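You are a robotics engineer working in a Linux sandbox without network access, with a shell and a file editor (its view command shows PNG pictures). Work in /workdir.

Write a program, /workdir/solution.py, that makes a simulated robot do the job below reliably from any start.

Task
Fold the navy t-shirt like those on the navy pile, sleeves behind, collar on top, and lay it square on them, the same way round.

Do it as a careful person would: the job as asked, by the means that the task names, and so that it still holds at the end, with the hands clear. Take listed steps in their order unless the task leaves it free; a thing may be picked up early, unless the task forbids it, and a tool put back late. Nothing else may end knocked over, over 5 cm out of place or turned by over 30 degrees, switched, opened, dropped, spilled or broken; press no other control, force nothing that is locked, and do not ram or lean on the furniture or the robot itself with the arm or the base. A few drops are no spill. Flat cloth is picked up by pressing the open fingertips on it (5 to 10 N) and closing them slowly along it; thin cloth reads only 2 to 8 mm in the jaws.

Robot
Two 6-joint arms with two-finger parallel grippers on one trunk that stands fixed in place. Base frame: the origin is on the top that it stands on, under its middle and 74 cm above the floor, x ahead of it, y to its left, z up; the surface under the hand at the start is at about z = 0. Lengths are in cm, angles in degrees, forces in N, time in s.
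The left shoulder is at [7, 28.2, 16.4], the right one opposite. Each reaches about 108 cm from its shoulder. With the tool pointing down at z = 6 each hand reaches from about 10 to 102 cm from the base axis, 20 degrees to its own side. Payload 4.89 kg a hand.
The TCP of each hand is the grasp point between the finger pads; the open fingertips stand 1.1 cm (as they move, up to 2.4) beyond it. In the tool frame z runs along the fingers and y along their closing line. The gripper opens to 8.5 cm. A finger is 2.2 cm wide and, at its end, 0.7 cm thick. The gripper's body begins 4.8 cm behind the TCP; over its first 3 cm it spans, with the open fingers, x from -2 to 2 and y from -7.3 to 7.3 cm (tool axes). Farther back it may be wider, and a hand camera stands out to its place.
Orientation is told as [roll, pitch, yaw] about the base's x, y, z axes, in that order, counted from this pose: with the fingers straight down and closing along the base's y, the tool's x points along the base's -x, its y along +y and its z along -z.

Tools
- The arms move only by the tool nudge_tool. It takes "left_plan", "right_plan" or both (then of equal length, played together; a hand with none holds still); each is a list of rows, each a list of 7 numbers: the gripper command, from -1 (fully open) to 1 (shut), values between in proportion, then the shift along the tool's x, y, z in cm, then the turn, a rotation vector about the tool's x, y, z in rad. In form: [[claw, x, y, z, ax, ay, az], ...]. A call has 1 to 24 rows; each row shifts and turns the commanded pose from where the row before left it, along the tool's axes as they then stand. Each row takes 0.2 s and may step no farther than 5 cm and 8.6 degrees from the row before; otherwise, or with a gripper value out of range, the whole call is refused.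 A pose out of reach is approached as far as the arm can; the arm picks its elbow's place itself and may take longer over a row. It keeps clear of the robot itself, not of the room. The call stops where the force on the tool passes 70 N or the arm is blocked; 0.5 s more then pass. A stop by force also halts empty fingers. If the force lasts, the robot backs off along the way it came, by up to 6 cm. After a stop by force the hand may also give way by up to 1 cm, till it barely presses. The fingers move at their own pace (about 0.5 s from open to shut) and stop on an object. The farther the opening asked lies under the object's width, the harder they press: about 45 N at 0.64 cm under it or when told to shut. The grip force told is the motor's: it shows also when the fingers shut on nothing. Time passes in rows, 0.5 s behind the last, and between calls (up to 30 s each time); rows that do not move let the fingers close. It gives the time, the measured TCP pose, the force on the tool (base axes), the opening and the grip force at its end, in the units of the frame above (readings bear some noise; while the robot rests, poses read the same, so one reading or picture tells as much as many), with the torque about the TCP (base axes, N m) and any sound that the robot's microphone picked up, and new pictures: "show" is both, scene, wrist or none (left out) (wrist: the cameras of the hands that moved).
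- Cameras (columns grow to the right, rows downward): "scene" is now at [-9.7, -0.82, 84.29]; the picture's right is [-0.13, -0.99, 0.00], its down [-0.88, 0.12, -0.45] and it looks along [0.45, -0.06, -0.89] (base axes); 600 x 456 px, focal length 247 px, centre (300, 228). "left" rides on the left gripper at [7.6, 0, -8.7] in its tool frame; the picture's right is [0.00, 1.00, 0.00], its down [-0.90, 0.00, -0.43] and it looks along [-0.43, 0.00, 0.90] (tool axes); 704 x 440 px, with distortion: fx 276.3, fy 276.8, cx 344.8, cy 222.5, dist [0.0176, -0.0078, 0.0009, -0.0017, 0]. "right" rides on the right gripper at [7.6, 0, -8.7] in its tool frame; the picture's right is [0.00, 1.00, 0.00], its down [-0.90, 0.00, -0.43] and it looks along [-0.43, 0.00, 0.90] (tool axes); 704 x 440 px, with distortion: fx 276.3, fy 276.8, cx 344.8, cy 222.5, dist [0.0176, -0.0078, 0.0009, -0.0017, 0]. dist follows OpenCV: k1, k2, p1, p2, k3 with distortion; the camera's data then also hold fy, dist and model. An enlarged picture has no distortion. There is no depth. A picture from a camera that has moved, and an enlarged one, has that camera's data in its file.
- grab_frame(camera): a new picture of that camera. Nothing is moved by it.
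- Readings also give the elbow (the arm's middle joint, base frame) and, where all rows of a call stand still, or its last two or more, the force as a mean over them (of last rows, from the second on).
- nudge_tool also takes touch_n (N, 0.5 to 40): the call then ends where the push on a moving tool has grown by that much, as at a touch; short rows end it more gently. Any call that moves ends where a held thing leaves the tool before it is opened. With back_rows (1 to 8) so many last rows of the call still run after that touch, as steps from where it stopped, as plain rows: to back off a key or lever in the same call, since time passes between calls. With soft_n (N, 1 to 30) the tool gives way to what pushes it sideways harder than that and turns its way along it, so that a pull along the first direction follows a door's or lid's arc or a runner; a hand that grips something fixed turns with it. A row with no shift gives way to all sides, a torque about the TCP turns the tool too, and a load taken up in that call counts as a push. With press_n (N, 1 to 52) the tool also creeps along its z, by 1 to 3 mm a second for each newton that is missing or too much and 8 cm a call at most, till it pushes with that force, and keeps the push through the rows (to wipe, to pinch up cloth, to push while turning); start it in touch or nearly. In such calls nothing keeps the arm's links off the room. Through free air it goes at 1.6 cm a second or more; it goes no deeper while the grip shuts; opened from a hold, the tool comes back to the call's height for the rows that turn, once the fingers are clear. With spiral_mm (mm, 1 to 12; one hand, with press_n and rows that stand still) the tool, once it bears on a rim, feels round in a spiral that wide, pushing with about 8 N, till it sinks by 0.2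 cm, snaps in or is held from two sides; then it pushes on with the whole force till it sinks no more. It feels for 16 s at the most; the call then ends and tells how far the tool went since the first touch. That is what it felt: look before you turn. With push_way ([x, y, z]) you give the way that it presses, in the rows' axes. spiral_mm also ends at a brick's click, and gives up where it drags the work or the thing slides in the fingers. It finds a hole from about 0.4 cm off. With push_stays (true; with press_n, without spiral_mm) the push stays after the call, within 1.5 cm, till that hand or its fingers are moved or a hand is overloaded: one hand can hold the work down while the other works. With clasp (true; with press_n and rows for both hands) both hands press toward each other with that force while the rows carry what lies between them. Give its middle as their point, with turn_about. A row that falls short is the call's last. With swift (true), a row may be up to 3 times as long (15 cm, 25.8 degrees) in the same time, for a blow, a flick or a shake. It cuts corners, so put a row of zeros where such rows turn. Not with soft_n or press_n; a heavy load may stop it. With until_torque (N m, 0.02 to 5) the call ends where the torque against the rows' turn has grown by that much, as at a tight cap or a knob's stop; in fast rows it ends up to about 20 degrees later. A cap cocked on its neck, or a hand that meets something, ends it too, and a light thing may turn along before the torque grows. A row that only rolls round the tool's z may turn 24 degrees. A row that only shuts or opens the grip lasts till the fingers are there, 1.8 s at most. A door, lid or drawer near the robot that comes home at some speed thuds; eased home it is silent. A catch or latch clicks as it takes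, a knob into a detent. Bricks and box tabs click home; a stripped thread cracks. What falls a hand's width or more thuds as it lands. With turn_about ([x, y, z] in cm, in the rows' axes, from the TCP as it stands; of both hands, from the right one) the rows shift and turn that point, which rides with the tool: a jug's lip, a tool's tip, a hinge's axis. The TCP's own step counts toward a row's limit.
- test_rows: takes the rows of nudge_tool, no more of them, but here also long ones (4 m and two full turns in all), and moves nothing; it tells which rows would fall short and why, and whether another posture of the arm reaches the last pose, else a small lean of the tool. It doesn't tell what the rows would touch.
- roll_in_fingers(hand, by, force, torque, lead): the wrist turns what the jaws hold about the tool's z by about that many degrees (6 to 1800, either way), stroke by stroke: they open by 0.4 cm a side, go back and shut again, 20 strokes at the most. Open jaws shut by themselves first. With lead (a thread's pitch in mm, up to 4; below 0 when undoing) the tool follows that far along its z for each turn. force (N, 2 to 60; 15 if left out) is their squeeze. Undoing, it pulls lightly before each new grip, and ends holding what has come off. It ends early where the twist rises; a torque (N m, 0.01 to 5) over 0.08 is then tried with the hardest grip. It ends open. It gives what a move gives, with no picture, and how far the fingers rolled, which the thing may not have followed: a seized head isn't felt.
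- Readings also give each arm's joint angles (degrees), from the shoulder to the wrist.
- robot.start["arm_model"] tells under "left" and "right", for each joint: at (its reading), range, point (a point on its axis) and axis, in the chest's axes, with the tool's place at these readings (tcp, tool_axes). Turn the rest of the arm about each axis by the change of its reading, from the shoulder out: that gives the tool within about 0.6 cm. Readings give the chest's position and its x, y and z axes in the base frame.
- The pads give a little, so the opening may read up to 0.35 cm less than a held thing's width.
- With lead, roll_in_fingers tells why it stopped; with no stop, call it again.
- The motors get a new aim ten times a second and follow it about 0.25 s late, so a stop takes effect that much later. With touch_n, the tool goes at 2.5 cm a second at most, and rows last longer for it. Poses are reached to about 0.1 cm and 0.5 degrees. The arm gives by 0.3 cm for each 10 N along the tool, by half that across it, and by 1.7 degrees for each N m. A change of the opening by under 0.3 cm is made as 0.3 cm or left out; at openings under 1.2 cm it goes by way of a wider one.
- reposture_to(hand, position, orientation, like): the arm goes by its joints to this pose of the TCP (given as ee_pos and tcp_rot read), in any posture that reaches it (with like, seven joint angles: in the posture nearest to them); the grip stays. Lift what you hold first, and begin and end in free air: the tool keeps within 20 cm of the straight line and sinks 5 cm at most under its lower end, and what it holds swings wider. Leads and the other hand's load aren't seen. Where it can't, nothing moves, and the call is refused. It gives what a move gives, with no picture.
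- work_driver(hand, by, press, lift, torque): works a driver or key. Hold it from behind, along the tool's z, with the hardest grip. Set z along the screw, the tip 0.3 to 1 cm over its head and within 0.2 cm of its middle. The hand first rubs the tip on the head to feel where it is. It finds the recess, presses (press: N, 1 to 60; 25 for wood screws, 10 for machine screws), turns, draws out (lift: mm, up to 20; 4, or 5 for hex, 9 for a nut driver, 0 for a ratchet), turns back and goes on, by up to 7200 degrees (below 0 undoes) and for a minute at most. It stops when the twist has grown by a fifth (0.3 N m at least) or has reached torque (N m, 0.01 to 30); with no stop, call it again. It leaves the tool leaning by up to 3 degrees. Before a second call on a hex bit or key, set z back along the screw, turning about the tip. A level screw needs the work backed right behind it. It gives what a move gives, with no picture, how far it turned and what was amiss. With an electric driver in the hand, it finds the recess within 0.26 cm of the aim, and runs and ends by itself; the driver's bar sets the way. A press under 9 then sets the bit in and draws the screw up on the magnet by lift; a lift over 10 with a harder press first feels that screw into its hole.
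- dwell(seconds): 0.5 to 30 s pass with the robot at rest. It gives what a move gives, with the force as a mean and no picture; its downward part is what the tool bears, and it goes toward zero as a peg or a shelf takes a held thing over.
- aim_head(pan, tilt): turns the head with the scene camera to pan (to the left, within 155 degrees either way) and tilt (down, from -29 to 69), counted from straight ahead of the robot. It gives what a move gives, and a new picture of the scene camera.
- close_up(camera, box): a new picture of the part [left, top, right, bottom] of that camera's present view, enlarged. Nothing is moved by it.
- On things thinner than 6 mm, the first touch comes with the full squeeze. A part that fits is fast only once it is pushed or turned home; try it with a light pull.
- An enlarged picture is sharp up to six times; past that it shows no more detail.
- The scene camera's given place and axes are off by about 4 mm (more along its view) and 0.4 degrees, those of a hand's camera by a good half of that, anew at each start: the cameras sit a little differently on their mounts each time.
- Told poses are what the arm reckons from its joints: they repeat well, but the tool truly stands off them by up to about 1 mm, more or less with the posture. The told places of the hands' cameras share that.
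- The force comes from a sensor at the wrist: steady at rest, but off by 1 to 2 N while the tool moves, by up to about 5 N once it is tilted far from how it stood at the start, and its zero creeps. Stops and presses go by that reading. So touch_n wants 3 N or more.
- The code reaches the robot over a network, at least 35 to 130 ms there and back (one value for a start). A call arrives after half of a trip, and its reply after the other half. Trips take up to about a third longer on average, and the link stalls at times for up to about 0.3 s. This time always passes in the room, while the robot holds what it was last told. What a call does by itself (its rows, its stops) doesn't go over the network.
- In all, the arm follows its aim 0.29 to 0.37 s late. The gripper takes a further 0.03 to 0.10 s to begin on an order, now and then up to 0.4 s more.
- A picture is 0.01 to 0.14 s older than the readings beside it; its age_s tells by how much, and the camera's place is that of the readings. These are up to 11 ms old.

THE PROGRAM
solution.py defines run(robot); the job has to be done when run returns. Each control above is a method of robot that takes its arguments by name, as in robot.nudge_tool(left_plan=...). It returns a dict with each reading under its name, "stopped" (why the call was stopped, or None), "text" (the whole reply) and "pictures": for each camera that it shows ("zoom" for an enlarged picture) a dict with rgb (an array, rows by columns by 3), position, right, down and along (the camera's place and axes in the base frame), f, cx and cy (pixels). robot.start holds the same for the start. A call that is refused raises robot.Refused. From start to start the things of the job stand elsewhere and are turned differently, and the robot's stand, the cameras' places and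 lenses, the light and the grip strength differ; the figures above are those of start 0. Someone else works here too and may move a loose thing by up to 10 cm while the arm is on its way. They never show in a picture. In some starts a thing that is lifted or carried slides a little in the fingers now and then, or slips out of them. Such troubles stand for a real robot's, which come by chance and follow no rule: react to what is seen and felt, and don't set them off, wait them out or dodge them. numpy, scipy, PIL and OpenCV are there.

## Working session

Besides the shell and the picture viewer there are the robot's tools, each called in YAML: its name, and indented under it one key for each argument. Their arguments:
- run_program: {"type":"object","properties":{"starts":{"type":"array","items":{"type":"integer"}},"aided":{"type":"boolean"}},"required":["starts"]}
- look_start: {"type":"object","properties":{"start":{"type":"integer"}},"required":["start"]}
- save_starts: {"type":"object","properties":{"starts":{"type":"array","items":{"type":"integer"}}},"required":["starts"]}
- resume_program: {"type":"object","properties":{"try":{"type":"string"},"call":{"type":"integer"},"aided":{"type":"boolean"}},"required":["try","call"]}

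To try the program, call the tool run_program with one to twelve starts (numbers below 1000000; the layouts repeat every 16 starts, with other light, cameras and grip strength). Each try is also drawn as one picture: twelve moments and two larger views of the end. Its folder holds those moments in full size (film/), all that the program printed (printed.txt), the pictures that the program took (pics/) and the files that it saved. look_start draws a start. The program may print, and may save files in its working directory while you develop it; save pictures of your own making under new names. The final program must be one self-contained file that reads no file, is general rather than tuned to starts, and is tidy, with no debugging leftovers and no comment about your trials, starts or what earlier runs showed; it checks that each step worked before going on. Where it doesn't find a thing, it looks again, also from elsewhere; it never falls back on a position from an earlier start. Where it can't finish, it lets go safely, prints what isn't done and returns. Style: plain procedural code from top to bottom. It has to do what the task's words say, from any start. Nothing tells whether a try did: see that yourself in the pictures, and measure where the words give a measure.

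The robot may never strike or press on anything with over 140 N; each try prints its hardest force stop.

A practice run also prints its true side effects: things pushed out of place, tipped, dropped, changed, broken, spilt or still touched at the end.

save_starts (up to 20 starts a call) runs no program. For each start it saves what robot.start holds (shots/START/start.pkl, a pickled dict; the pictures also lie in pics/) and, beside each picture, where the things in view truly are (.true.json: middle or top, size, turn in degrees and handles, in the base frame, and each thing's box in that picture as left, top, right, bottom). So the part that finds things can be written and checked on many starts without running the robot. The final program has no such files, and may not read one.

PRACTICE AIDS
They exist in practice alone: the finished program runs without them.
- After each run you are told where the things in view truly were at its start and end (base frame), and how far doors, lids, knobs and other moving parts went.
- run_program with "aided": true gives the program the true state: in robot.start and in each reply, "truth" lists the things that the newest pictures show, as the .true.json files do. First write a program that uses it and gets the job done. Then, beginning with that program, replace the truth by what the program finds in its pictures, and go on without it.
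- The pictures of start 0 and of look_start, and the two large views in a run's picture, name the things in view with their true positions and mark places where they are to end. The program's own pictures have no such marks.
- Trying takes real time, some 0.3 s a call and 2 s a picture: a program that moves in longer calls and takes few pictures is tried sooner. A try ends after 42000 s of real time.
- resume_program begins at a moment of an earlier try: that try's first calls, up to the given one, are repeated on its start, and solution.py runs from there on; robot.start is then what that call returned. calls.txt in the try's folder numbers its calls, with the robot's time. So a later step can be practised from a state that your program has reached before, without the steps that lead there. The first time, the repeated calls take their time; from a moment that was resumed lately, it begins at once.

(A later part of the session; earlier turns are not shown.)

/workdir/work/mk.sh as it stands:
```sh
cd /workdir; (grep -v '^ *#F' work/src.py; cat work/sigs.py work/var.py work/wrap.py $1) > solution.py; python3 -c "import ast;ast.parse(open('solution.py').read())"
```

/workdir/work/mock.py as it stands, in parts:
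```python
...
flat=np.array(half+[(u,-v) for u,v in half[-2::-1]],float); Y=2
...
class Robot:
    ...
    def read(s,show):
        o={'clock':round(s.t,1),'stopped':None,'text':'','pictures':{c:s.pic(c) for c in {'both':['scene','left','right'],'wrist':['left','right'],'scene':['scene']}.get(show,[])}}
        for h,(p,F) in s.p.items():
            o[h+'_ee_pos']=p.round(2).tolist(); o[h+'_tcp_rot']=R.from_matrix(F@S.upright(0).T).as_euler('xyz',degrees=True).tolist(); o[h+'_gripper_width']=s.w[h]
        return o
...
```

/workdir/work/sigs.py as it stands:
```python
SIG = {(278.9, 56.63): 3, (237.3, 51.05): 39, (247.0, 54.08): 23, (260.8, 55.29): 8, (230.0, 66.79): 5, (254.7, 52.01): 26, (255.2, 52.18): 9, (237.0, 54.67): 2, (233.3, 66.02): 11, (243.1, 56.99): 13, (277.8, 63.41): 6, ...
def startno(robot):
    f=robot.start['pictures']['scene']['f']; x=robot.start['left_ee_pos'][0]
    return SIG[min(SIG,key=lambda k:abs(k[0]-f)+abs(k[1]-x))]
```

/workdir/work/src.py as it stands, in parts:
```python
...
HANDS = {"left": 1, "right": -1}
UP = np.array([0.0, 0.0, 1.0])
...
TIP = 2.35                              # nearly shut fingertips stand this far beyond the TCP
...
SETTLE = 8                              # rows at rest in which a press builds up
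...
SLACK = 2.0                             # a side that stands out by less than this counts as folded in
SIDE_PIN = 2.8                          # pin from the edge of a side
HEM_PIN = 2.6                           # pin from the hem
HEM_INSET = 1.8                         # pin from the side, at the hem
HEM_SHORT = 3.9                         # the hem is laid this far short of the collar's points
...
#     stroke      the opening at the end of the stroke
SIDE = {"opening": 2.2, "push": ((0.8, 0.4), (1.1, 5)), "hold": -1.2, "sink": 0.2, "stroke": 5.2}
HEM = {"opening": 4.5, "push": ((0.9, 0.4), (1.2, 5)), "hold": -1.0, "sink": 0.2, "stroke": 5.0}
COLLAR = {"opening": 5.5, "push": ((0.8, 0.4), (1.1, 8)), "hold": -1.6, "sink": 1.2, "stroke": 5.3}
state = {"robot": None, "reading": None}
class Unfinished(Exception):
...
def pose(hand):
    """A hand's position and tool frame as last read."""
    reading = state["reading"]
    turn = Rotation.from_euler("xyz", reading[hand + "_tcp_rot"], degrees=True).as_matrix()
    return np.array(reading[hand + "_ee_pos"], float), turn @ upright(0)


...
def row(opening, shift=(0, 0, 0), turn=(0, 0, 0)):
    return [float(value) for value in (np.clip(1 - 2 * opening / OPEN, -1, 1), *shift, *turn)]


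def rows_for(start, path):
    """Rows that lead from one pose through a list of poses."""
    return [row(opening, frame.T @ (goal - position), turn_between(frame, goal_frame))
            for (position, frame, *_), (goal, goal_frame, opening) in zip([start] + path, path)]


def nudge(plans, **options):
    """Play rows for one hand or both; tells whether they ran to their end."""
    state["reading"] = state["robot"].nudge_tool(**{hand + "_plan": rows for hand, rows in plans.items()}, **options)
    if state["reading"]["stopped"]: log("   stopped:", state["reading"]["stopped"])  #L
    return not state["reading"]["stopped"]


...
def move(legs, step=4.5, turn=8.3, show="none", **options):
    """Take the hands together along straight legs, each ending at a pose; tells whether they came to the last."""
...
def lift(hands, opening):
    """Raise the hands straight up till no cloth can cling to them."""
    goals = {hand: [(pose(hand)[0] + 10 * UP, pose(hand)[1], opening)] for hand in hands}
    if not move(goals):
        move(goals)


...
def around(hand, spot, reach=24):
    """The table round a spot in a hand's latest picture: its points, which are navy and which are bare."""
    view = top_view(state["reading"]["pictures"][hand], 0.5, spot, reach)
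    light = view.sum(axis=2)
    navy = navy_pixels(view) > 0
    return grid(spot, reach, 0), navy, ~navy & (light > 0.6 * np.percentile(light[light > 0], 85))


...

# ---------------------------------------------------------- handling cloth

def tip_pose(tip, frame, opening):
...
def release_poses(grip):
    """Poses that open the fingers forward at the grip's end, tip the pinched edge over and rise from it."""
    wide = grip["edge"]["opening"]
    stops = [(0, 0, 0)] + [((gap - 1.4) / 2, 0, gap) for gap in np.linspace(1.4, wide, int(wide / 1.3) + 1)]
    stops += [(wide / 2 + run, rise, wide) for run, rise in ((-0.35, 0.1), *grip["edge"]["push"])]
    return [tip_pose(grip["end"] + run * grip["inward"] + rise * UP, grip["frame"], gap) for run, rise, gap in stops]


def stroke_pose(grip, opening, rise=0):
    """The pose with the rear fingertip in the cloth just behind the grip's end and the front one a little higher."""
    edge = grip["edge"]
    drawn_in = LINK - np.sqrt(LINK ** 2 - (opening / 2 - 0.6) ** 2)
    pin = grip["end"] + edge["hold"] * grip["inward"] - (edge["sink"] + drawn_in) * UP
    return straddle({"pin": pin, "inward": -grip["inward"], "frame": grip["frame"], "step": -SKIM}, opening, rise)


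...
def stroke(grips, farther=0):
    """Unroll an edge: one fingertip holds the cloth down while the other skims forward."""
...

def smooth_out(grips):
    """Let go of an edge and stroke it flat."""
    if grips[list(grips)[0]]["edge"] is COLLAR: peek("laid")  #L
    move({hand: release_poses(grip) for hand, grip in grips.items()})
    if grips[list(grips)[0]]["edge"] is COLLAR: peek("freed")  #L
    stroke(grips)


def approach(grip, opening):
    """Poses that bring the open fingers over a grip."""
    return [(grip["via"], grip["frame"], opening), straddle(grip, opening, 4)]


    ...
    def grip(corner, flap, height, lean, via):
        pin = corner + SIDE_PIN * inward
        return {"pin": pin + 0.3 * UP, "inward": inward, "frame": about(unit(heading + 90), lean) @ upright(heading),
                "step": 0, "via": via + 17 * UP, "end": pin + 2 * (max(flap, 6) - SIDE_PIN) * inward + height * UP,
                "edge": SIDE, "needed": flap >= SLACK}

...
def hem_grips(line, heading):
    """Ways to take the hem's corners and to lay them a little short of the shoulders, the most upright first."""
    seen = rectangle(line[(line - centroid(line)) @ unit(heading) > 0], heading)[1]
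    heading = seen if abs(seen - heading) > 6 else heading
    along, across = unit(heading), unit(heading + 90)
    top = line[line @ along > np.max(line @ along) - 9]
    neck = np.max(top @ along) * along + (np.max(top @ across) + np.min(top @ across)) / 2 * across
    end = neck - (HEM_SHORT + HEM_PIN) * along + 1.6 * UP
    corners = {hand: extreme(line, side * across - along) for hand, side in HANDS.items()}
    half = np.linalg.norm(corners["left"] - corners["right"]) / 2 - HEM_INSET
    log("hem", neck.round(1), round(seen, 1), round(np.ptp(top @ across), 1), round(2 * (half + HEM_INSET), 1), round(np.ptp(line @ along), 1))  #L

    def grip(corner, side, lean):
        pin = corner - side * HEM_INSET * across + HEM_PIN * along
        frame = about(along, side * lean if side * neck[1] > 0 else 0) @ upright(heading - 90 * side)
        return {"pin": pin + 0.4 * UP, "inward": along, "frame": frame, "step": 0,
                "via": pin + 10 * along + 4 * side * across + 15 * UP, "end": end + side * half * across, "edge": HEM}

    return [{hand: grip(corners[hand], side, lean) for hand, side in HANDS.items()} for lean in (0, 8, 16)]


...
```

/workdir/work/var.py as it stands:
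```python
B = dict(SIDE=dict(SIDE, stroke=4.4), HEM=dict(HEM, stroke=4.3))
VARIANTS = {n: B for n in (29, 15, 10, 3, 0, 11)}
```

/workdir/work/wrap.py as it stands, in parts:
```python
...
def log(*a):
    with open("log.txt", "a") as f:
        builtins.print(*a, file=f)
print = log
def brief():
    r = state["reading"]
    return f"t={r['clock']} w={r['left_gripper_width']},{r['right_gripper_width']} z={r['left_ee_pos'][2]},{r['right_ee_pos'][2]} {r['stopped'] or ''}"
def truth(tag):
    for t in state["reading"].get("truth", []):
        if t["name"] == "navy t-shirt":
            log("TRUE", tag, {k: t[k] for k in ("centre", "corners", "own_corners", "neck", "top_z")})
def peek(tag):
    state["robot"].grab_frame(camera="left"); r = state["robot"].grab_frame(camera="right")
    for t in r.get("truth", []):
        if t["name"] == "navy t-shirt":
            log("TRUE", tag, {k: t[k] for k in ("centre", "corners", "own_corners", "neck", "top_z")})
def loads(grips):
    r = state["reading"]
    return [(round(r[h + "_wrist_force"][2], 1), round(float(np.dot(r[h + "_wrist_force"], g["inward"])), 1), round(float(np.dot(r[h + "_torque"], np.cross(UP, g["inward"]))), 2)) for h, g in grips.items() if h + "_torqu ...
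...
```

View /workdir/work/v.png

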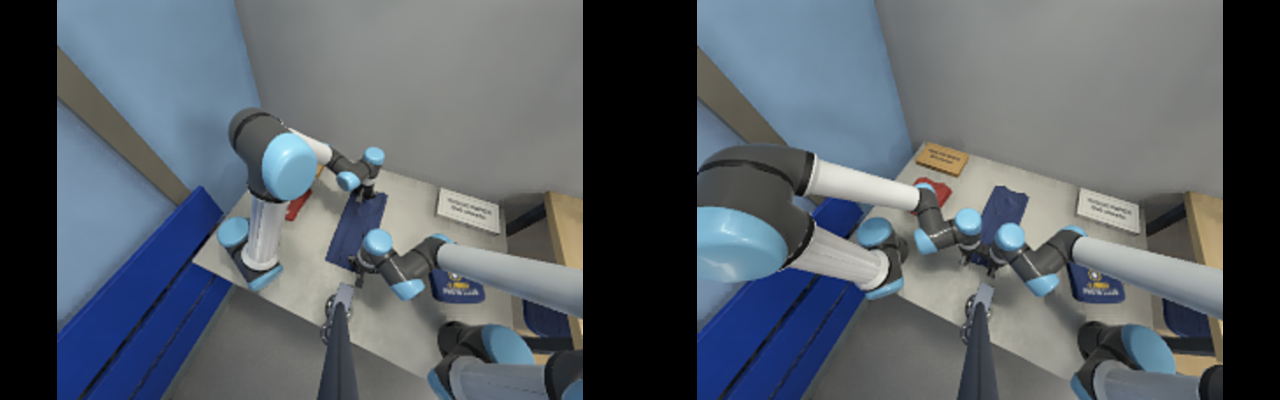

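```bash
cd /workdir; echo 'VARIANTS = {}' > work/var.py; cat > work/res3.py <<'E'

def run(robot):
    state["robot"], state["reading"] = robot, robot.start
    log(0, RES); SIDE.update(RES); globals().update(RES.get("g", {}))
    grips = {}
    for hand in HANDS:
        p, F = pose(hand)
        inward = F[:, 1].copy(); inward[2] = 0; inward /= np.linalg.norm(inward)
        inward *= np.sign(inward[1]) * -RES.get("side", -1)
        grips[hand] = {"inward": inward, "frame": F, "end": p + TIP * F[:, 2] - 1.1 * abs(F[2, 0]) * UP, "edge": SIDE}
    log("grips", {h: g["end"].round(2) for h, g in grips.items()})
    peek("over")
    move({hand: release_poses(grip) for hand, grip in grips.items()}); peek("freed")
    wide = SIDE["stroke"]
    move({hand: [stroke_pose(grip, 1.4, rise) for rise in (3, 0)] for hand, grip in grips.items()})
    log("down", brief(), loads(grips)); peek("down")
    gaps = [*[1.4] * SETTLE, *np.arange(1.4, wide, 0.44), wide, wide]
    paths = {hand: [stroke_pose(grip, gap) for gap in gaps] for hand, grip in grips.items()}
    nudge({hand: rows_for(path[0], path[1:]) for hand, path in paths.items()}, press_n=7)
    log("spread", brief(), loads(grips)); peek("spread")
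    lift(grips, wide); peek("end")
RES = dict(stroke=4.4)
E
sh work/mk.sh work/res3.py
```

```text
(no output)
```

resume_program:
  try: "040_start10"
  call: 18
  aided: true

```text
start 10: the program ran to its end; ended at 51 s after 14 calls; force stops 0; side effects: none; picture: runs/041_start10/film.png
truly, at the start (base frame, cm): navy t-shirt middle [38.1, 2.0, 0.2], its own corners (two of the hem, then the upper outer ends) [[15.0, -14.7, 0.2], [15.0, 18.6, 0.2], [49.6, 27.2, 0.3], [49.6, -23.2, 0.3]], the middle of its top edge [58.4, 2.0, 0.2], 100% lying open; folded red t-shirt middle [36.5, 40.8, 3.1], turned -89.0 degrees; folded red t-shirt middle [36.9, 40.1, 1.0], turned -91.0 degrees; mailing bags pack middle [62.5, 45.0, 1.8], turned -90.0 degrees; tissue paper pack middle [62.5, -41.0, 1.8], turned -90.0 degrees; folded navy t-shirt middle [29.9, -35.4, 5.2], turned -69.0 degrees; folded navy t-shirt middle [29.8, -35.7, 3.1], turned -68.0 degrees; folded navy t-shirt middle [30.6, -35.8, 1.0], turned -70.0 degrees
truly, at the end (base frame, cm): navy t-shirt middle [37.9, 3.7, 0.7], its own corners (two of the hem, then the upper outer ends) [[15.3, 1.5, 3.7], [15.9, 6.0, 1.6], [48.5, -1.1, 1.2], [50.1, 8.7, 1.0]], the middle of its top edge [57.8, 2.3, 0.2], 50% lying open; folded navy t-shirt middle [29.9, -35.4, 5.2], turned -69.0 degrees; folded red t-shirt middle [36.9, 40.1, 1.0], turned -91.0 degrees; folded red t-shirt middle [36.5, 40.8, 3.1], turned -89.0 degrees; folded navy t-shirt middle [29.8, -35.7, 3.1], turned -68.0 degrees; folded navy t-shirt middle [30.6, -35.8, 1.0], turned -70.0 degrees; mailing bags pack middle [62.5, 45.0, 1.8], turned -90.0 degrees
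```

```bash
cd /workdir; cut -c1-300 runs/041_start10/log.txt; ls runs/041_start10/pics | grep png; python3 - <<'E'
from PIL import Image
import glob
fs=sorted(glob.glob('runs/041_start10/pics/*_right.png'))[-5:]
print(fs)
o=Image.new('RGB',(3*600,2*520))
for i,f in enumerate(fs):
    m=Image.open(f).crop((200,130,500,390)).resize((600,520),Image.LANCZOS).point(lambda v:min(255,int(255*(v/255)**0.7)))
    o.paste(m,((i%3)*600,(i//3)*520))
o.save('work/v.png')
E
```

```text
0 {'stroke': 4.4}
grips {'left': array([48.59,  6.67,  1.2 ]), 'right': array([16.77, -3.18,  0.85])}
TRUE over {'centre': [37.9, 3.3, 0.7], 'corners': [[56.9, 12.4, 1.2], [14.9, 11.5, 1.3], [15.3, -4.5, 0.1], [57.6, -5.2, 1.1]], 'own_corners': [[15.2, -3.3, 0.7], [15.7, 5.9, 1.6], [48.5, -0.8, 1.3], [50.0, 6.6, 1.8]], 'neck': [57.9, 2.6, 0.2], 'top_z': 3.0}
TRUE freed {'centre': [37.9, 3.4, 0.7], 'corners': [[56.9, 12.3, 1.2], [15.0, 11.6, 1.3], [15.1, -3.6, 0.3], [57.6, -5.5, 0.7]], 'own_corners': [[15.4, -1.5, 3.1], [15.9, 6.0, 1.6], [48.6, -1.0, 1.2], [49.8, 8.3, 1.6]], 'neck': [57.9, 2.6, 0.2], 'top_z': 3.3}
down t=44.8 w=1.43,1.43 z=3.35,3.03  [(1.9, -0.2, 0.03), (0.5, 0.6, 0.07)]
TRUE down {'centre': [37.9, 3.4, 0.7], 'corners': [[56.9, 12.3, 1.2], [15.0, 11.6, 1.3], [15.0, -3.7, 0.1], [57.6, -5.5, 0.7]], 'own_corners': [[15.4, -1.9, 2.9], [15.9, 6.0, 1.6], [48.6, -1.0, 1.2], [49.8, 8.2, 1.5]], 'neck': [57.9, 2.6, 0.2], 'top_z': 3.3}
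spread t=49.0 w=4.43,4.48 z=2.93,2.45  [(5.7, -2.4, 0.07), (7.2, -1.4, -0.02)]
TRUE spread {'centre': [37.9, 3.7, 0.7], 'corners': [[57.1, 12.1, 1.2], [15.0, 11.6, 1.3], [14.9, -0.7, 0.1], [57.3, -5.8, 0.6]], 'own_corners': [[15.3, 1.5, 3.0], [15.9, 6.0, 1.6], [48.5, -1.1, 1.2], [50.1, 8.5, 1.1]], 'neck': [57.8, 2.3, 0.2], 'top_z': 3.5}
TRUE end {'centre': [37.9, 3.7, 0.7], 'corners': [[15.0, 11.6, 1.3], [15.1, -1.5, 1.1], [57.3, -5.8, 0.6], [57.0, 12.1, 1.2]], 'own_corners': [[15.3, 1.5, 3.7], [15.9, 6.0, 1.6], [48.5, -1.1, 1.2], [50.1, 8.7, 1.0]], 'neck': [57.8, 2.3, 0.2], 'top_z': 3.8}
026_left.png
027_right.png
029_left.png
030_right.png
032_left.png
033_right.png
036_left.png
037_right.png
039_left.png
040_right.png
['runs/041_start10/pics/027_right.png', 'runs/041_start10/pics/030_right.png', 'runs/041_start10/pics/033_right.png', 'runs/041_start10/pics/037_right.png', 'runs/041_start10/pics/040_right.png']
```

View /workdir/work/v.png

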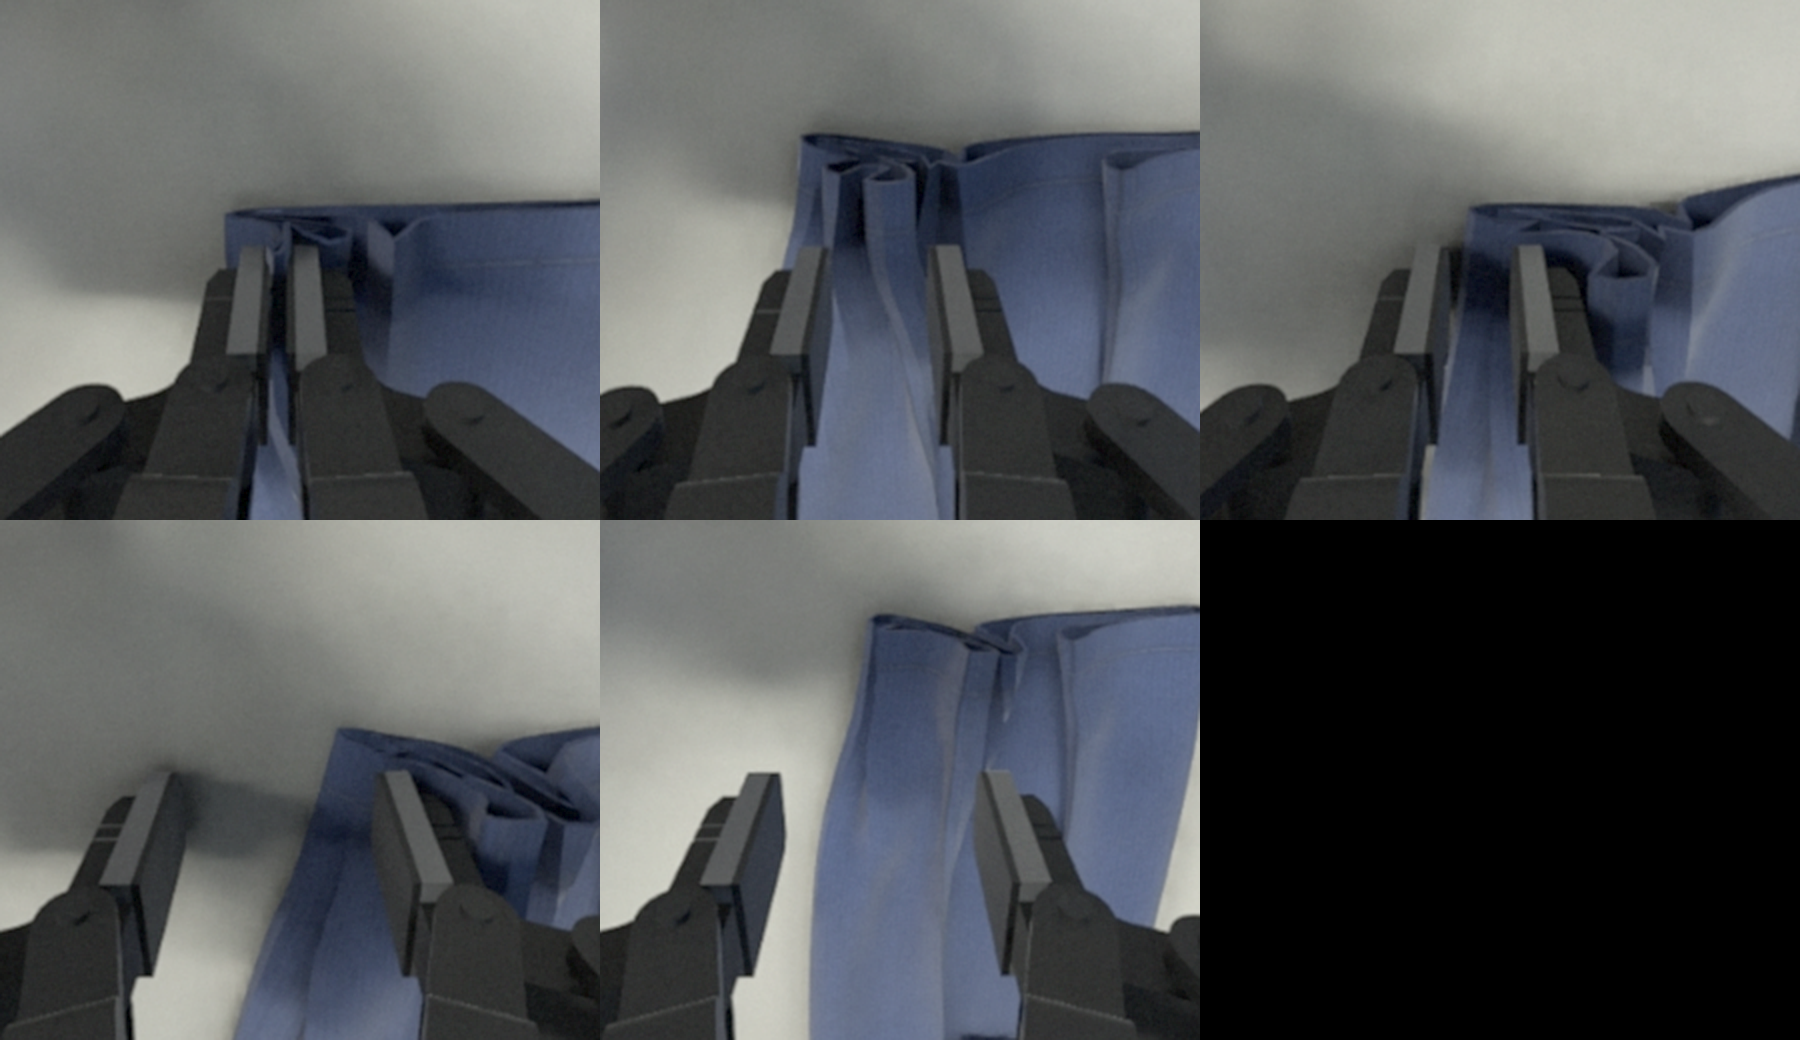

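```bash
cd /workdir; cat > work/res3.py <<'E'

def cloth_behind(hand, grip):
    points, navy, _ = around(hand, grip["end"])
    offset = points[navy] - grip["end"]
    back = -offset[abs(offset @ np.cross(grip["inward"], UP)) < 1.5] @ grip["inward"]
    back = back[abs(back) < 8]
    return np.percentile(back, 99.5)
def run(robot):
    state["robot"], state["reading"] = robot, robot.start
    log(0, RES); SIDE.update(RES); globals().update(RES.get("g", {}))
    grips = {}
    for hand in HANDS:
        p, F = pose(hand)
        inward = F[:, 1].copy(); inward[2] = 0; inward /= np.linalg.norm(inward)
        inward *= np.sign(inward[1]) * -RES.get("side", -1)
        grips[hand] = {"inward": inward, "frame": F, "end": p + TIP * F[:, 2] - 1.1 * abs(F[2, 0]) * UP, "edge": SIDE}
    log("grips", {h: g["end"].round(2) for h, g in grips.items()})
    move({hand: release_poses(grip) for hand, grip in grips.items()}, show="wrist")
    room = {h: cloth_behind(h, g) for h, g in grips.items()}; log("room", room); peek("freed")
    wide = SIDE["stroke"]
    pulls = {}
    for h, g in grips.items():
        g["end"] = g["end"] + max(RES["room"] - room[h], 0) * g["inward"]
        pulls[h] = RES["pull"] * max(3.5 - room[h], 0) * (room[h] < RES["room"])
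    move({hand: [stroke_pose(grip, 1.4, rise) for rise in (3, 0)] for hand, grip in grips.items()})
    log("down", brief(), loads(grips)); peek("down")
    gaps = [*[1.4] * SETTLE, *np.arange(1.4, wide, 0.44), wide, wide]
    paths = {hand: [stroke_pose(grip, 1.4)] * (SETTLE - 1) + [stroke_pose(dict(grip, end=grip["end"] - pulls[hand] * k * grip["inward"]), 1.4) for k in (0.2, 0.4, 0.6, 0.8, 1)]
             + [stroke_pose(dict(grip, end=grip["end"] - pulls[hand] * grip["inward"]), gap) for gap in gaps[SETTLE:]] for hand, grip in grips.items()}
    nudge({hand: rows_for(path[0], path[1:]) for hand, path in paths.items()}, press_n=7)
    log("spread", brief(), loads(grips)); peek("spread")
    lift(grips, wide); peek("end")
RES = dict(stroke=5.6, room=2.4, pull=1)
E
sh work/mk.sh work/res3.py; cat > work/cl.py <<'E'
import sys,glob
from PIL import Image
fs=sorted(glob.glob(f'runs/{sys.argv[1]}/pics/*_{sys.argv[2]}.png'))[-int(sys.argv[3]):]
o=Image.new('RGB',(3*540,((len(fs)+2)//3)*400))
for i,f in enumerate(fs):
    m=Image.open(f).crop((170,110,575,410)).resize((540,400),Image.LANCZOS).point(lambda v:min(255,int(255*(v/255)**0.7)))
    o.paste(m,((i%3)*540,(i//3)*400))
o.save('work/v.png')
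E
```

```text
(no output)
```

resume_program:
  try: "040_start10"
  call: 18
  aided: true

```text
start 10: the program ran to its end; ended at 54 s after 12 calls; force stops 0; side effects: none; picture: runs/042_start10/film.png
truly, at the start (base frame, cm): navy t-shirt middle [38.1, 2.0, 0.2], its own corners (two of the hem, then the upper outer ends) [[15.0, -14.7, 0.2], [15.0, 18.6, 0.2], [49.6, 27.2, 0.3], [49.6, -23.2, 0.3]], the middle of its top edge [58.4, 2.0, 0.2], 100% lying open; folded red t-shirt middle [36.5, 40.8, 3.1], turned -89.0 degrees; folded red t-shirt middle [36.9, 40.1, 1.0], turned -91.0 degrees; mailing bags pack middle [62.5, 45.0, 1.8], turned -90.0 degrees; tissue paper pack middle [62.5, -41.0, 1.8], turned -90.0 degrees; folded navy t-shirt middle [29.9, -35.4, 5.2], turned -69.0 degrees; folded navy t-shirt middle [29.8, -35.7, 3.1], turned -68.0 degrees; folded navy t-shirt middle [30.6, -35.8, 1.0], turned -70.0 degrees
truly, at the end (base frame, cm): navy t-shirt middle [37.9, 3.7, 0.7], its own corners (two of the hem, then the upper outer ends) [[15.2, -0.2, 2.1], [16.0, 6.2, 1.6], [48.6, -0.9, 1.2], [50.1, 8.9, 1.0]], the middle of its top edge [57.9, 2.6, 0.2], 51% lying open; folded navy t-shirt middle [29.9, -35.4, 5.2], turned -69.0 degrees; folded red t-shirt middle [36.9, 40.1, 1.0], turned -91.0 degrees; folded red t-shirt middle [36.5, 40.8, 3.1], turned -89.0 degrees; folded navy t-shirt middle [29.8, -35.7, 3.1], turned -68.0 degrees; folded navy t-shirt middle [30.6, -35.8, 1.0], turned -70.0 degrees; mailing bags pack middle [62.5, 45.0, 1.8], turned -90.0 degrees
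```

```bash
cd /workdir; cut -c1-300 runs/042_start10/log.txt; python3 work/cl.py 042_start10 right 4
```

```text
0 {'stroke': 5.6, 'room': 2.4, 'pull': 1}
grips {'left': array([48.59,  6.67,  1.2 ]), 'right': array([16.77, -3.18,  0.85])}
room {'left': np.float64(7.950777197128239), 'right': np.float64(0.743614466132719)}
TRUE freed {'centre': [37.9, 3.4, 0.7], 'corners': [[56.9, 12.3, 1.2], [15.0, 11.6, 1.3], [15.1, -3.6, 0.3], [57.6, -5.5, 0.7]], 'own_corners': [[15.3, -1.5, 3.1], [15.8, 6.0, 1.6], [48.6, -1.0, 1.2], [49.8, 8.2, 1.6]], 'neck': [57.9, 2.6, 0.2], 'top_z': 3.3}
down t=45.5 w=1.43,1.43 z=3.44,3.13  [(1.2, -0.6, -0.0), (1.9, 0.1, 0.12)]
TRUE down {'centre': [37.9, 3.4, 0.7], 'corners': [[56.9, 12.4, 1.1], [15.0, 11.6, 1.3], [15.1, -3.6, 0.1], [57.6, -5.5, 0.7]], 'own_corners': [[15.3, -1.3, 0.8], [15.9, 6.0, 1.6], [48.6, -1.0, 1.2], [49.9, 8.3, 1.5]], 'neck': [57.9, 2.6, 0.2], 'top_z': 2.5}
spread t=51.7 w=5.51,5.48 z=2.73,2.31  [(5.9, -1.7, 0.15), (5.9, -0.7, -0.18)]
TRUE spread {'centre': [37.9, 3.7, 0.7], 'corners': [[57.0, 12.3, 1.2], [15.1, 11.8, 1.3], [15.0, -2.5, 0.2], [57.4, -5.6, 0.6]], 'own_corners': [[15.3, -0.1, 0.5], [16.0, 6.2, 1.6], [48.6, -0.9, 1.2], [50.2, 8.7, 1.0]], 'neck': [57.9, 2.5, 0.2], 'top_z': 2.9}
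TRUE end {'centre': [37.9, 3.7, 0.7], 'corners': [[57.0, 12.4, 1.2], [15.1, 11.8, 1.3], [14.9, -2.6, 0.2], [57.4, -5.5, 0.6]], 'own_corners': [[15.2, -0.2, 2.1], [16.0, 6.2, 1.6], [48.6, -0.9, 1.2], [50.1, 8.9, 1.0]], 'neck': [57.9, 2.6, 0.2], 'top_z': 3.1}
```

View /workdir/work/v.png

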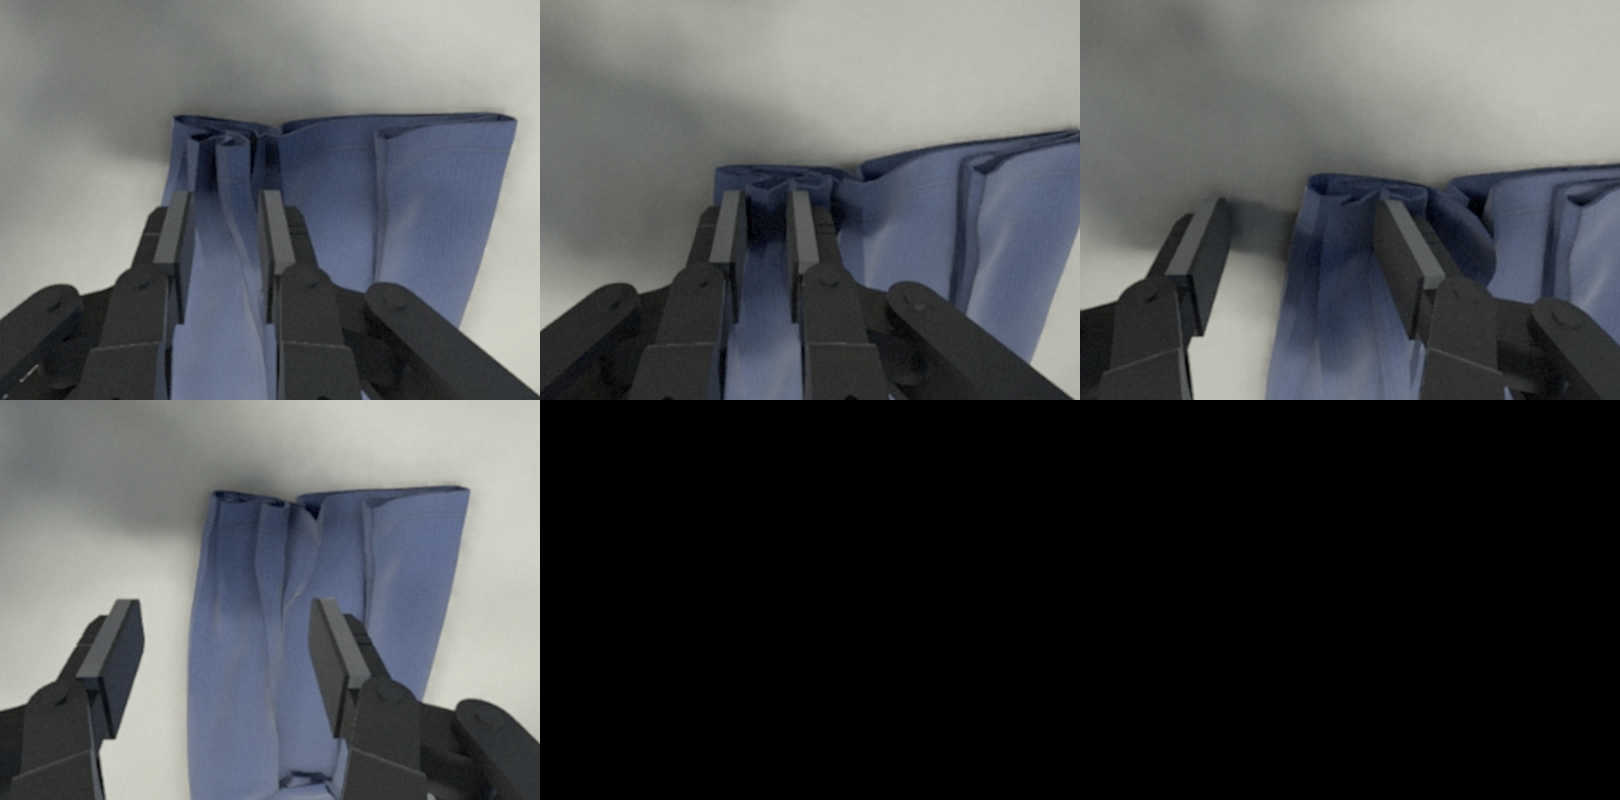

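```bash
cd /workdir; sed -i 's/^RES = .*/RES = dict(stroke=5.6, room=3.5, pull=1)/' work/res3.py; sh work/mk.sh work/res3.py
```

```text
(no output)
```

resume_program:
  try: "040_start10"
  call: 18
  aided: true

```text
start 10: the program ran to its end; ended at 53 s after 12 calls; force stops 0; side effects: none; picture: runs/043_start10/film.png
truly, at the start (base frame, cm): navy t-shirt middle [38.1, 2.0, 0.2], its own corners (two of the hem, then the upper outer ends) [[15.0, -14.7, 0.2], [15.0, 18.6, 0.2], [49.6, 27.2, 0.3], [49.6, -23.2, 0.3]], the middle of its top edge [58.4, 2.0, 0.2], 100% lying open; folded red t-shirt middle [36.5, 40.8, 3.1], turned -89.0 degrees; folded red t-shirt middle [36.9, 40.1, 1.0], turned -91.0 degrees; mailing bags pack middle [62.5, 45.0, 1.8], turned -90.0 degrees; tissue paper pack middle [62.5, -41.0, 1.8], turned -90.0 degrees; folded navy t-shirt middle [29.9, -35.4, 5.2], turned -69.0 degrees; folded navy t-shirt middle [29.8, -35.7, 3.1], turned -68.0 degrees; folded navy t-shirt middle [30.6, -35.8, 1.0], turned -70.0 degrees
truly, at the end (base frame, cm): navy t-shirt middle [37.8, 3.2, 0.7], its own corners (two of the hem, then the upper outer ends) [[15.1, -1.8, 2.3], [15.6, 5.9, 1.6], [48.6, -1.0, 1.2], [49.9, 8.8, 1.0]], the middle of its top edge [57.9, 2.7, 0.2], 54% lying open; folded red t-shirt middle [36.9, 40.1, 1.0], turned -91.0 degrees; folded red t-shirt middle [36.5, 40.8, 3.1], turned -89.0 degrees; folded navy t-shirt middle [29.9, -35.4, 5.2], turned -69.0 degrees; folded navy t-shirt middle [29.8, -35.7, 3.1], turned -68.0 degrees; folded navy t-shirt middle [30.6, -35.8, 1.0], turned -70.0 degrees; mailing bags pack middle [62.5, 45.0, 1.8], turned -90.0 degrees
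```

```bash
cd /workdir; cut -c1-300 runs/043_start10/log.txt; python3 work/cl.py 043_start10 right 3
```

```text
0 {'stroke': 5.6, 'room': 3.5, 'pull': 1}
grips {'left': array([48.59,  6.67,  1.2 ]), 'right': array([16.77, -3.18,  0.85])}
room {'left': np.float64(7.950770652226615), 'right': np.float64(0.594037369060723)}
TRUE freed {'centre': [37.9, 3.4, 0.7], 'corners': [[56.9, 12.3, 1.2], [15.0, 11.6, 1.3], [15.1, -3.5, 0.4], [57.6, -5.5, 0.7]], 'own_corners': [[15.3, -1.4, 3.2], [15.9, 6.0, 1.6], [48.6, -1.0, 1.2], [49.7, 8.3, 1.6]], 'neck': [57.9, 2.6, 0.2], 'top_z': 3.4}
down t=44.7 w=1.43,1.43 z=3.46,3.18  [(1.3, 0.1, 0.06), (1.6, 0.2, 0.04)]
TRUE down {'centre': [37.9, 3.4, 0.7], 'corners': [[56.9, 12.3, 1.2], [15.0, 11.6, 1.3], [15.1, -3.5, 0.1], [57.6, -5.5, 0.7]], 'own_corners': [[15.4, -1.3, 0.8], [15.9, 6.0, 1.6], [48.6, -1.0, 1.2], [49.8, 8.2, 1.6]], 'neck': [57.9, 2.6, 0.2], 'top_z': 2.5}
spread t=50.8 w=5.51,5.56 z=2.73,2.48  [(6.5, -0.9, 0.18), (7.5, -1.7, 0.23)]
TRUE spread {'centre': [37.8, 3.2, 0.6], 'corners': [[56.8, 12.4, 1.2], [14.8, 11.5, 1.4], [15.2, -6.0, 0.1], [57.6, -5.4, 0.6]], 'own_corners': [[15.3, -3.8, 0.6], [15.6, 5.9, 1.6], [48.6, -1.0, 1.2], [50.0, 8.6, 1.1]], 'neck': [57.9, 2.7, 0.2], 'top_z': 2.3}
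TRUE end {'centre': [37.8, 3.2, 0.7], 'corners': [[56.8, 12.4, 1.2], [14.8, 11.5, 1.4], [15.3, -6.2, 1.2], [57.6, -5.4, 0.6]], 'own_corners': [[15.1, -1.8, 2.3], [15.6, 5.9, 1.6], [48.6, -1.0, 1.2], [49.9, 8.8, 1.0]], 'neck': [57.9, 2.7, 0.2], 'top_z': 2.6}
```

View /workdir/work/v.png

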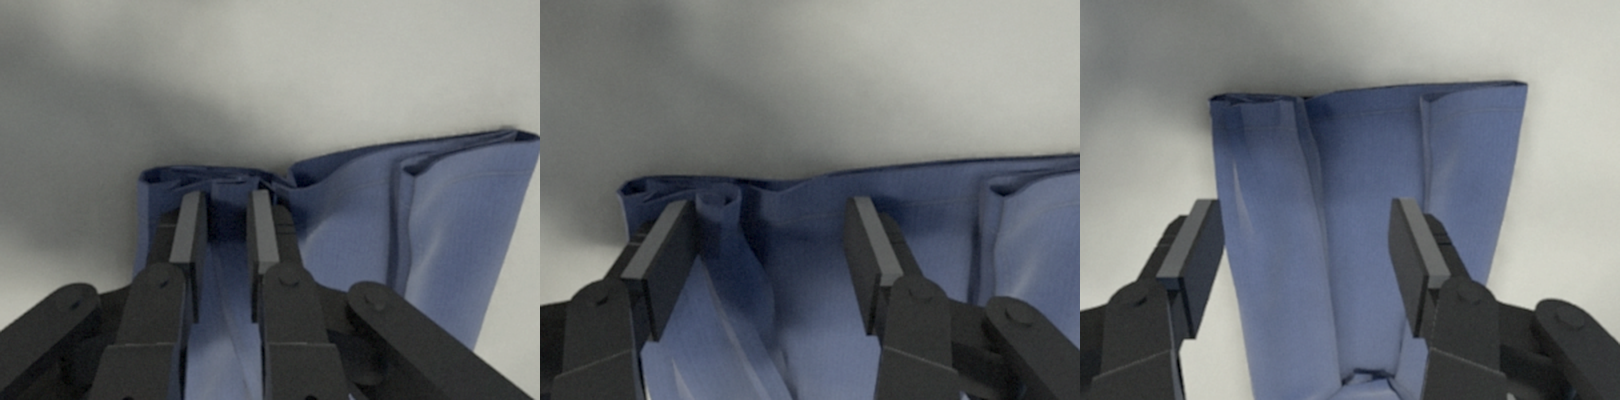

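```bash
cd /workdir; cp work/src.py work/src_040.py; python3 - <<'E'
s=open('work/src.py').read()
s=s.replace('''SIDE_PIN = 2.8                          # pin from the edge of a side
''','''SIDE_PIN = 2.8                          # pin from the edge of a side
FOLD_BEHIND = 3.5                       # the fold of a side should lie at least this far behind the grip's end
''')
s=s.replace('"sink": 0.2, "stroke": 5.2}','"sink": 0.2, "stroke": 5.6}').replace('"sink": 0.2, "stroke": 5.0}','"sink": 0.2, "stroke": 5.6}')
s=s.replace('''# ---------------------------------------------------------- handling cloth
''','''def fold_crept(hand, grip):
    """How far the fold behind a freed edge has crept inward from its place."""
    points, navy, _ = around(hand, grip["end"])
    offset = points[navy] - grip["end"]
    beside, behind = abs(offset @ np.cross(grip["inward"], UP)), -offset @ grip["inward"]
    behind = behind[(beside < 1.5) & (abs(behind) < 8)]
    log("room", hand, len(behind), round(float(np.percentile(behind, 99.5)), 1) if len(behind) else None)  #L
    return min(FOLD_BEHIND - np.percentile(behind, 99.5), 4) if len(behind) > 50 else 0


# ---------------------------------------------------------- handling cloth
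''')
old=s[s.index('def smooth_out(grips):'):s.index('def approach(')]
new='''def draw_back(hand, grip, distance):
    """Press the fingertips on a fold that has crept inward and draw it back to its place."""
    ahead = dict(grip, end=grip["end"] + distance * grip["inward"])
    if move({hand: [stroke_pose(ahead, 1.4, rise) for rise in (3, 0)]}):
        shift = -distance / 5 * pose(hand)[1].T @ grip["inward"]
        nudge({hand: [row(1.4)] * SETTLE + [row(1.4, shift)] * 5}, press_n=7)
        log("drawn back", hand, round(distance, 1), brief())  #L


def smooth_out(grips):
    """Let go of an edge and stroke it flat."""
    if grips[list(grips)[0]]["edge"] is COLLAR: peek("laid")  #L
    if move({hand: release_poses(grip) for hand, grip in grips.items()}, show="wrist"):
        creeps = {hand: fold_crept(hand, grip) for hand, grip in grips.items() if grip["edge"] is SIDE}
        truth("freed" if grips[list(grips)[0]]["edge"] is COLLAR else "loose")  #L
        for hand, creep in creeps.items():
            if creep > 0.9:
                draw_back(hand, grips[hand], creep)
    stroke(grips)


'''
s=s.replace(old,new)
s=s.replace('''    return [{hand: grip(corners[hand], side, lean) for hand, side in HANDS.items()} for lean in (0, 8, 16)]
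''','''    # On a narrow hem one hand leans outward, so that the wrists have room.
    leans = (0, 8, 16) if half > 5.7 else (-12, -6, 0)
    return [{hand: grip(corners[hand], side, lean) for hand, side in HANDS.items()} for lean in leans]
''')
open('work/src.py','w').write(s)
E
sh work/mk.sh; python3 work/mock.py 100 | tail -3; cat work/an.sh; cat work/st.py | head -30
```

```text
height 5.0 print 8.4 [-3.2 -0.1  0. ]
Not done: the t-shirt does not lie chest up on the pile

R=$1; shift
date; python3 work/score.py $R $*; python3 work/fl.py $R $*
for s in $*; do echo "== $s $(head -1 runs/${R}_start$s/log.txt | cut -d' ' -f2-) | $(grep -E '^pinch' runs/${R}_start$s/log.txt | tail -n +3 | cut -d' ' -f3 | tr '\n' ' ') $(grep -E '^(Not|final|   stopped)' runs/${R}_start$s/log.txt | grep -v 'row 3 (left' | cut -c1-110 | tr '\n' ' ')"; done
python3 work/pg.py $R 4 $*; cp work/v.png work/v1.png
python3 work/pe.py $R right -1 4 $*
"st.py run tags starts: true corners in the pile's frame at the tagged moments"
import sys,re,ast; sys.path.insert(0,'work')
import numpy as np
from kin import PILES,unit
run,tags=sys.argv[1],sys.argv[2].split(',')
for n in sys.argv[3:]:
    lg=open(f'runs/{run}_start{n}/log.txt').read(); cx,cy,a=PILES[int(n)%16]
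    F=lambda p:((np.array(p)-[cx,cy,0])@np.array([unit(a),unit(a+90)]).T)
    print(n,lg.splitlines()[0][len(n):110])
    for l in lg.splitlines():
        w=l.split()
        if w[0]=='TRUE' and w[1] in tags:
            t=ast.literal_eval(l[l.index('{'):]); c=F(t['corners']); c=c[np.argsort(c[:,0])]; near,far=c[:2],c[2:]
            near=near[np.argsort(-near[:,1])]; far=far[np.argsort(-far[:,1])]
            f=lambda v:' '.join('%5.1f'%x for x in v)
            print('   %-7s near u'%w[1],f(near[:,0]),'v',f(near[:,1]),'| far u',f(far[:,0]),'v',f(far[:,1]),'| neck',f(F(t['neck'])),'z',t['neck'][2],'top',t['top_z'])
```

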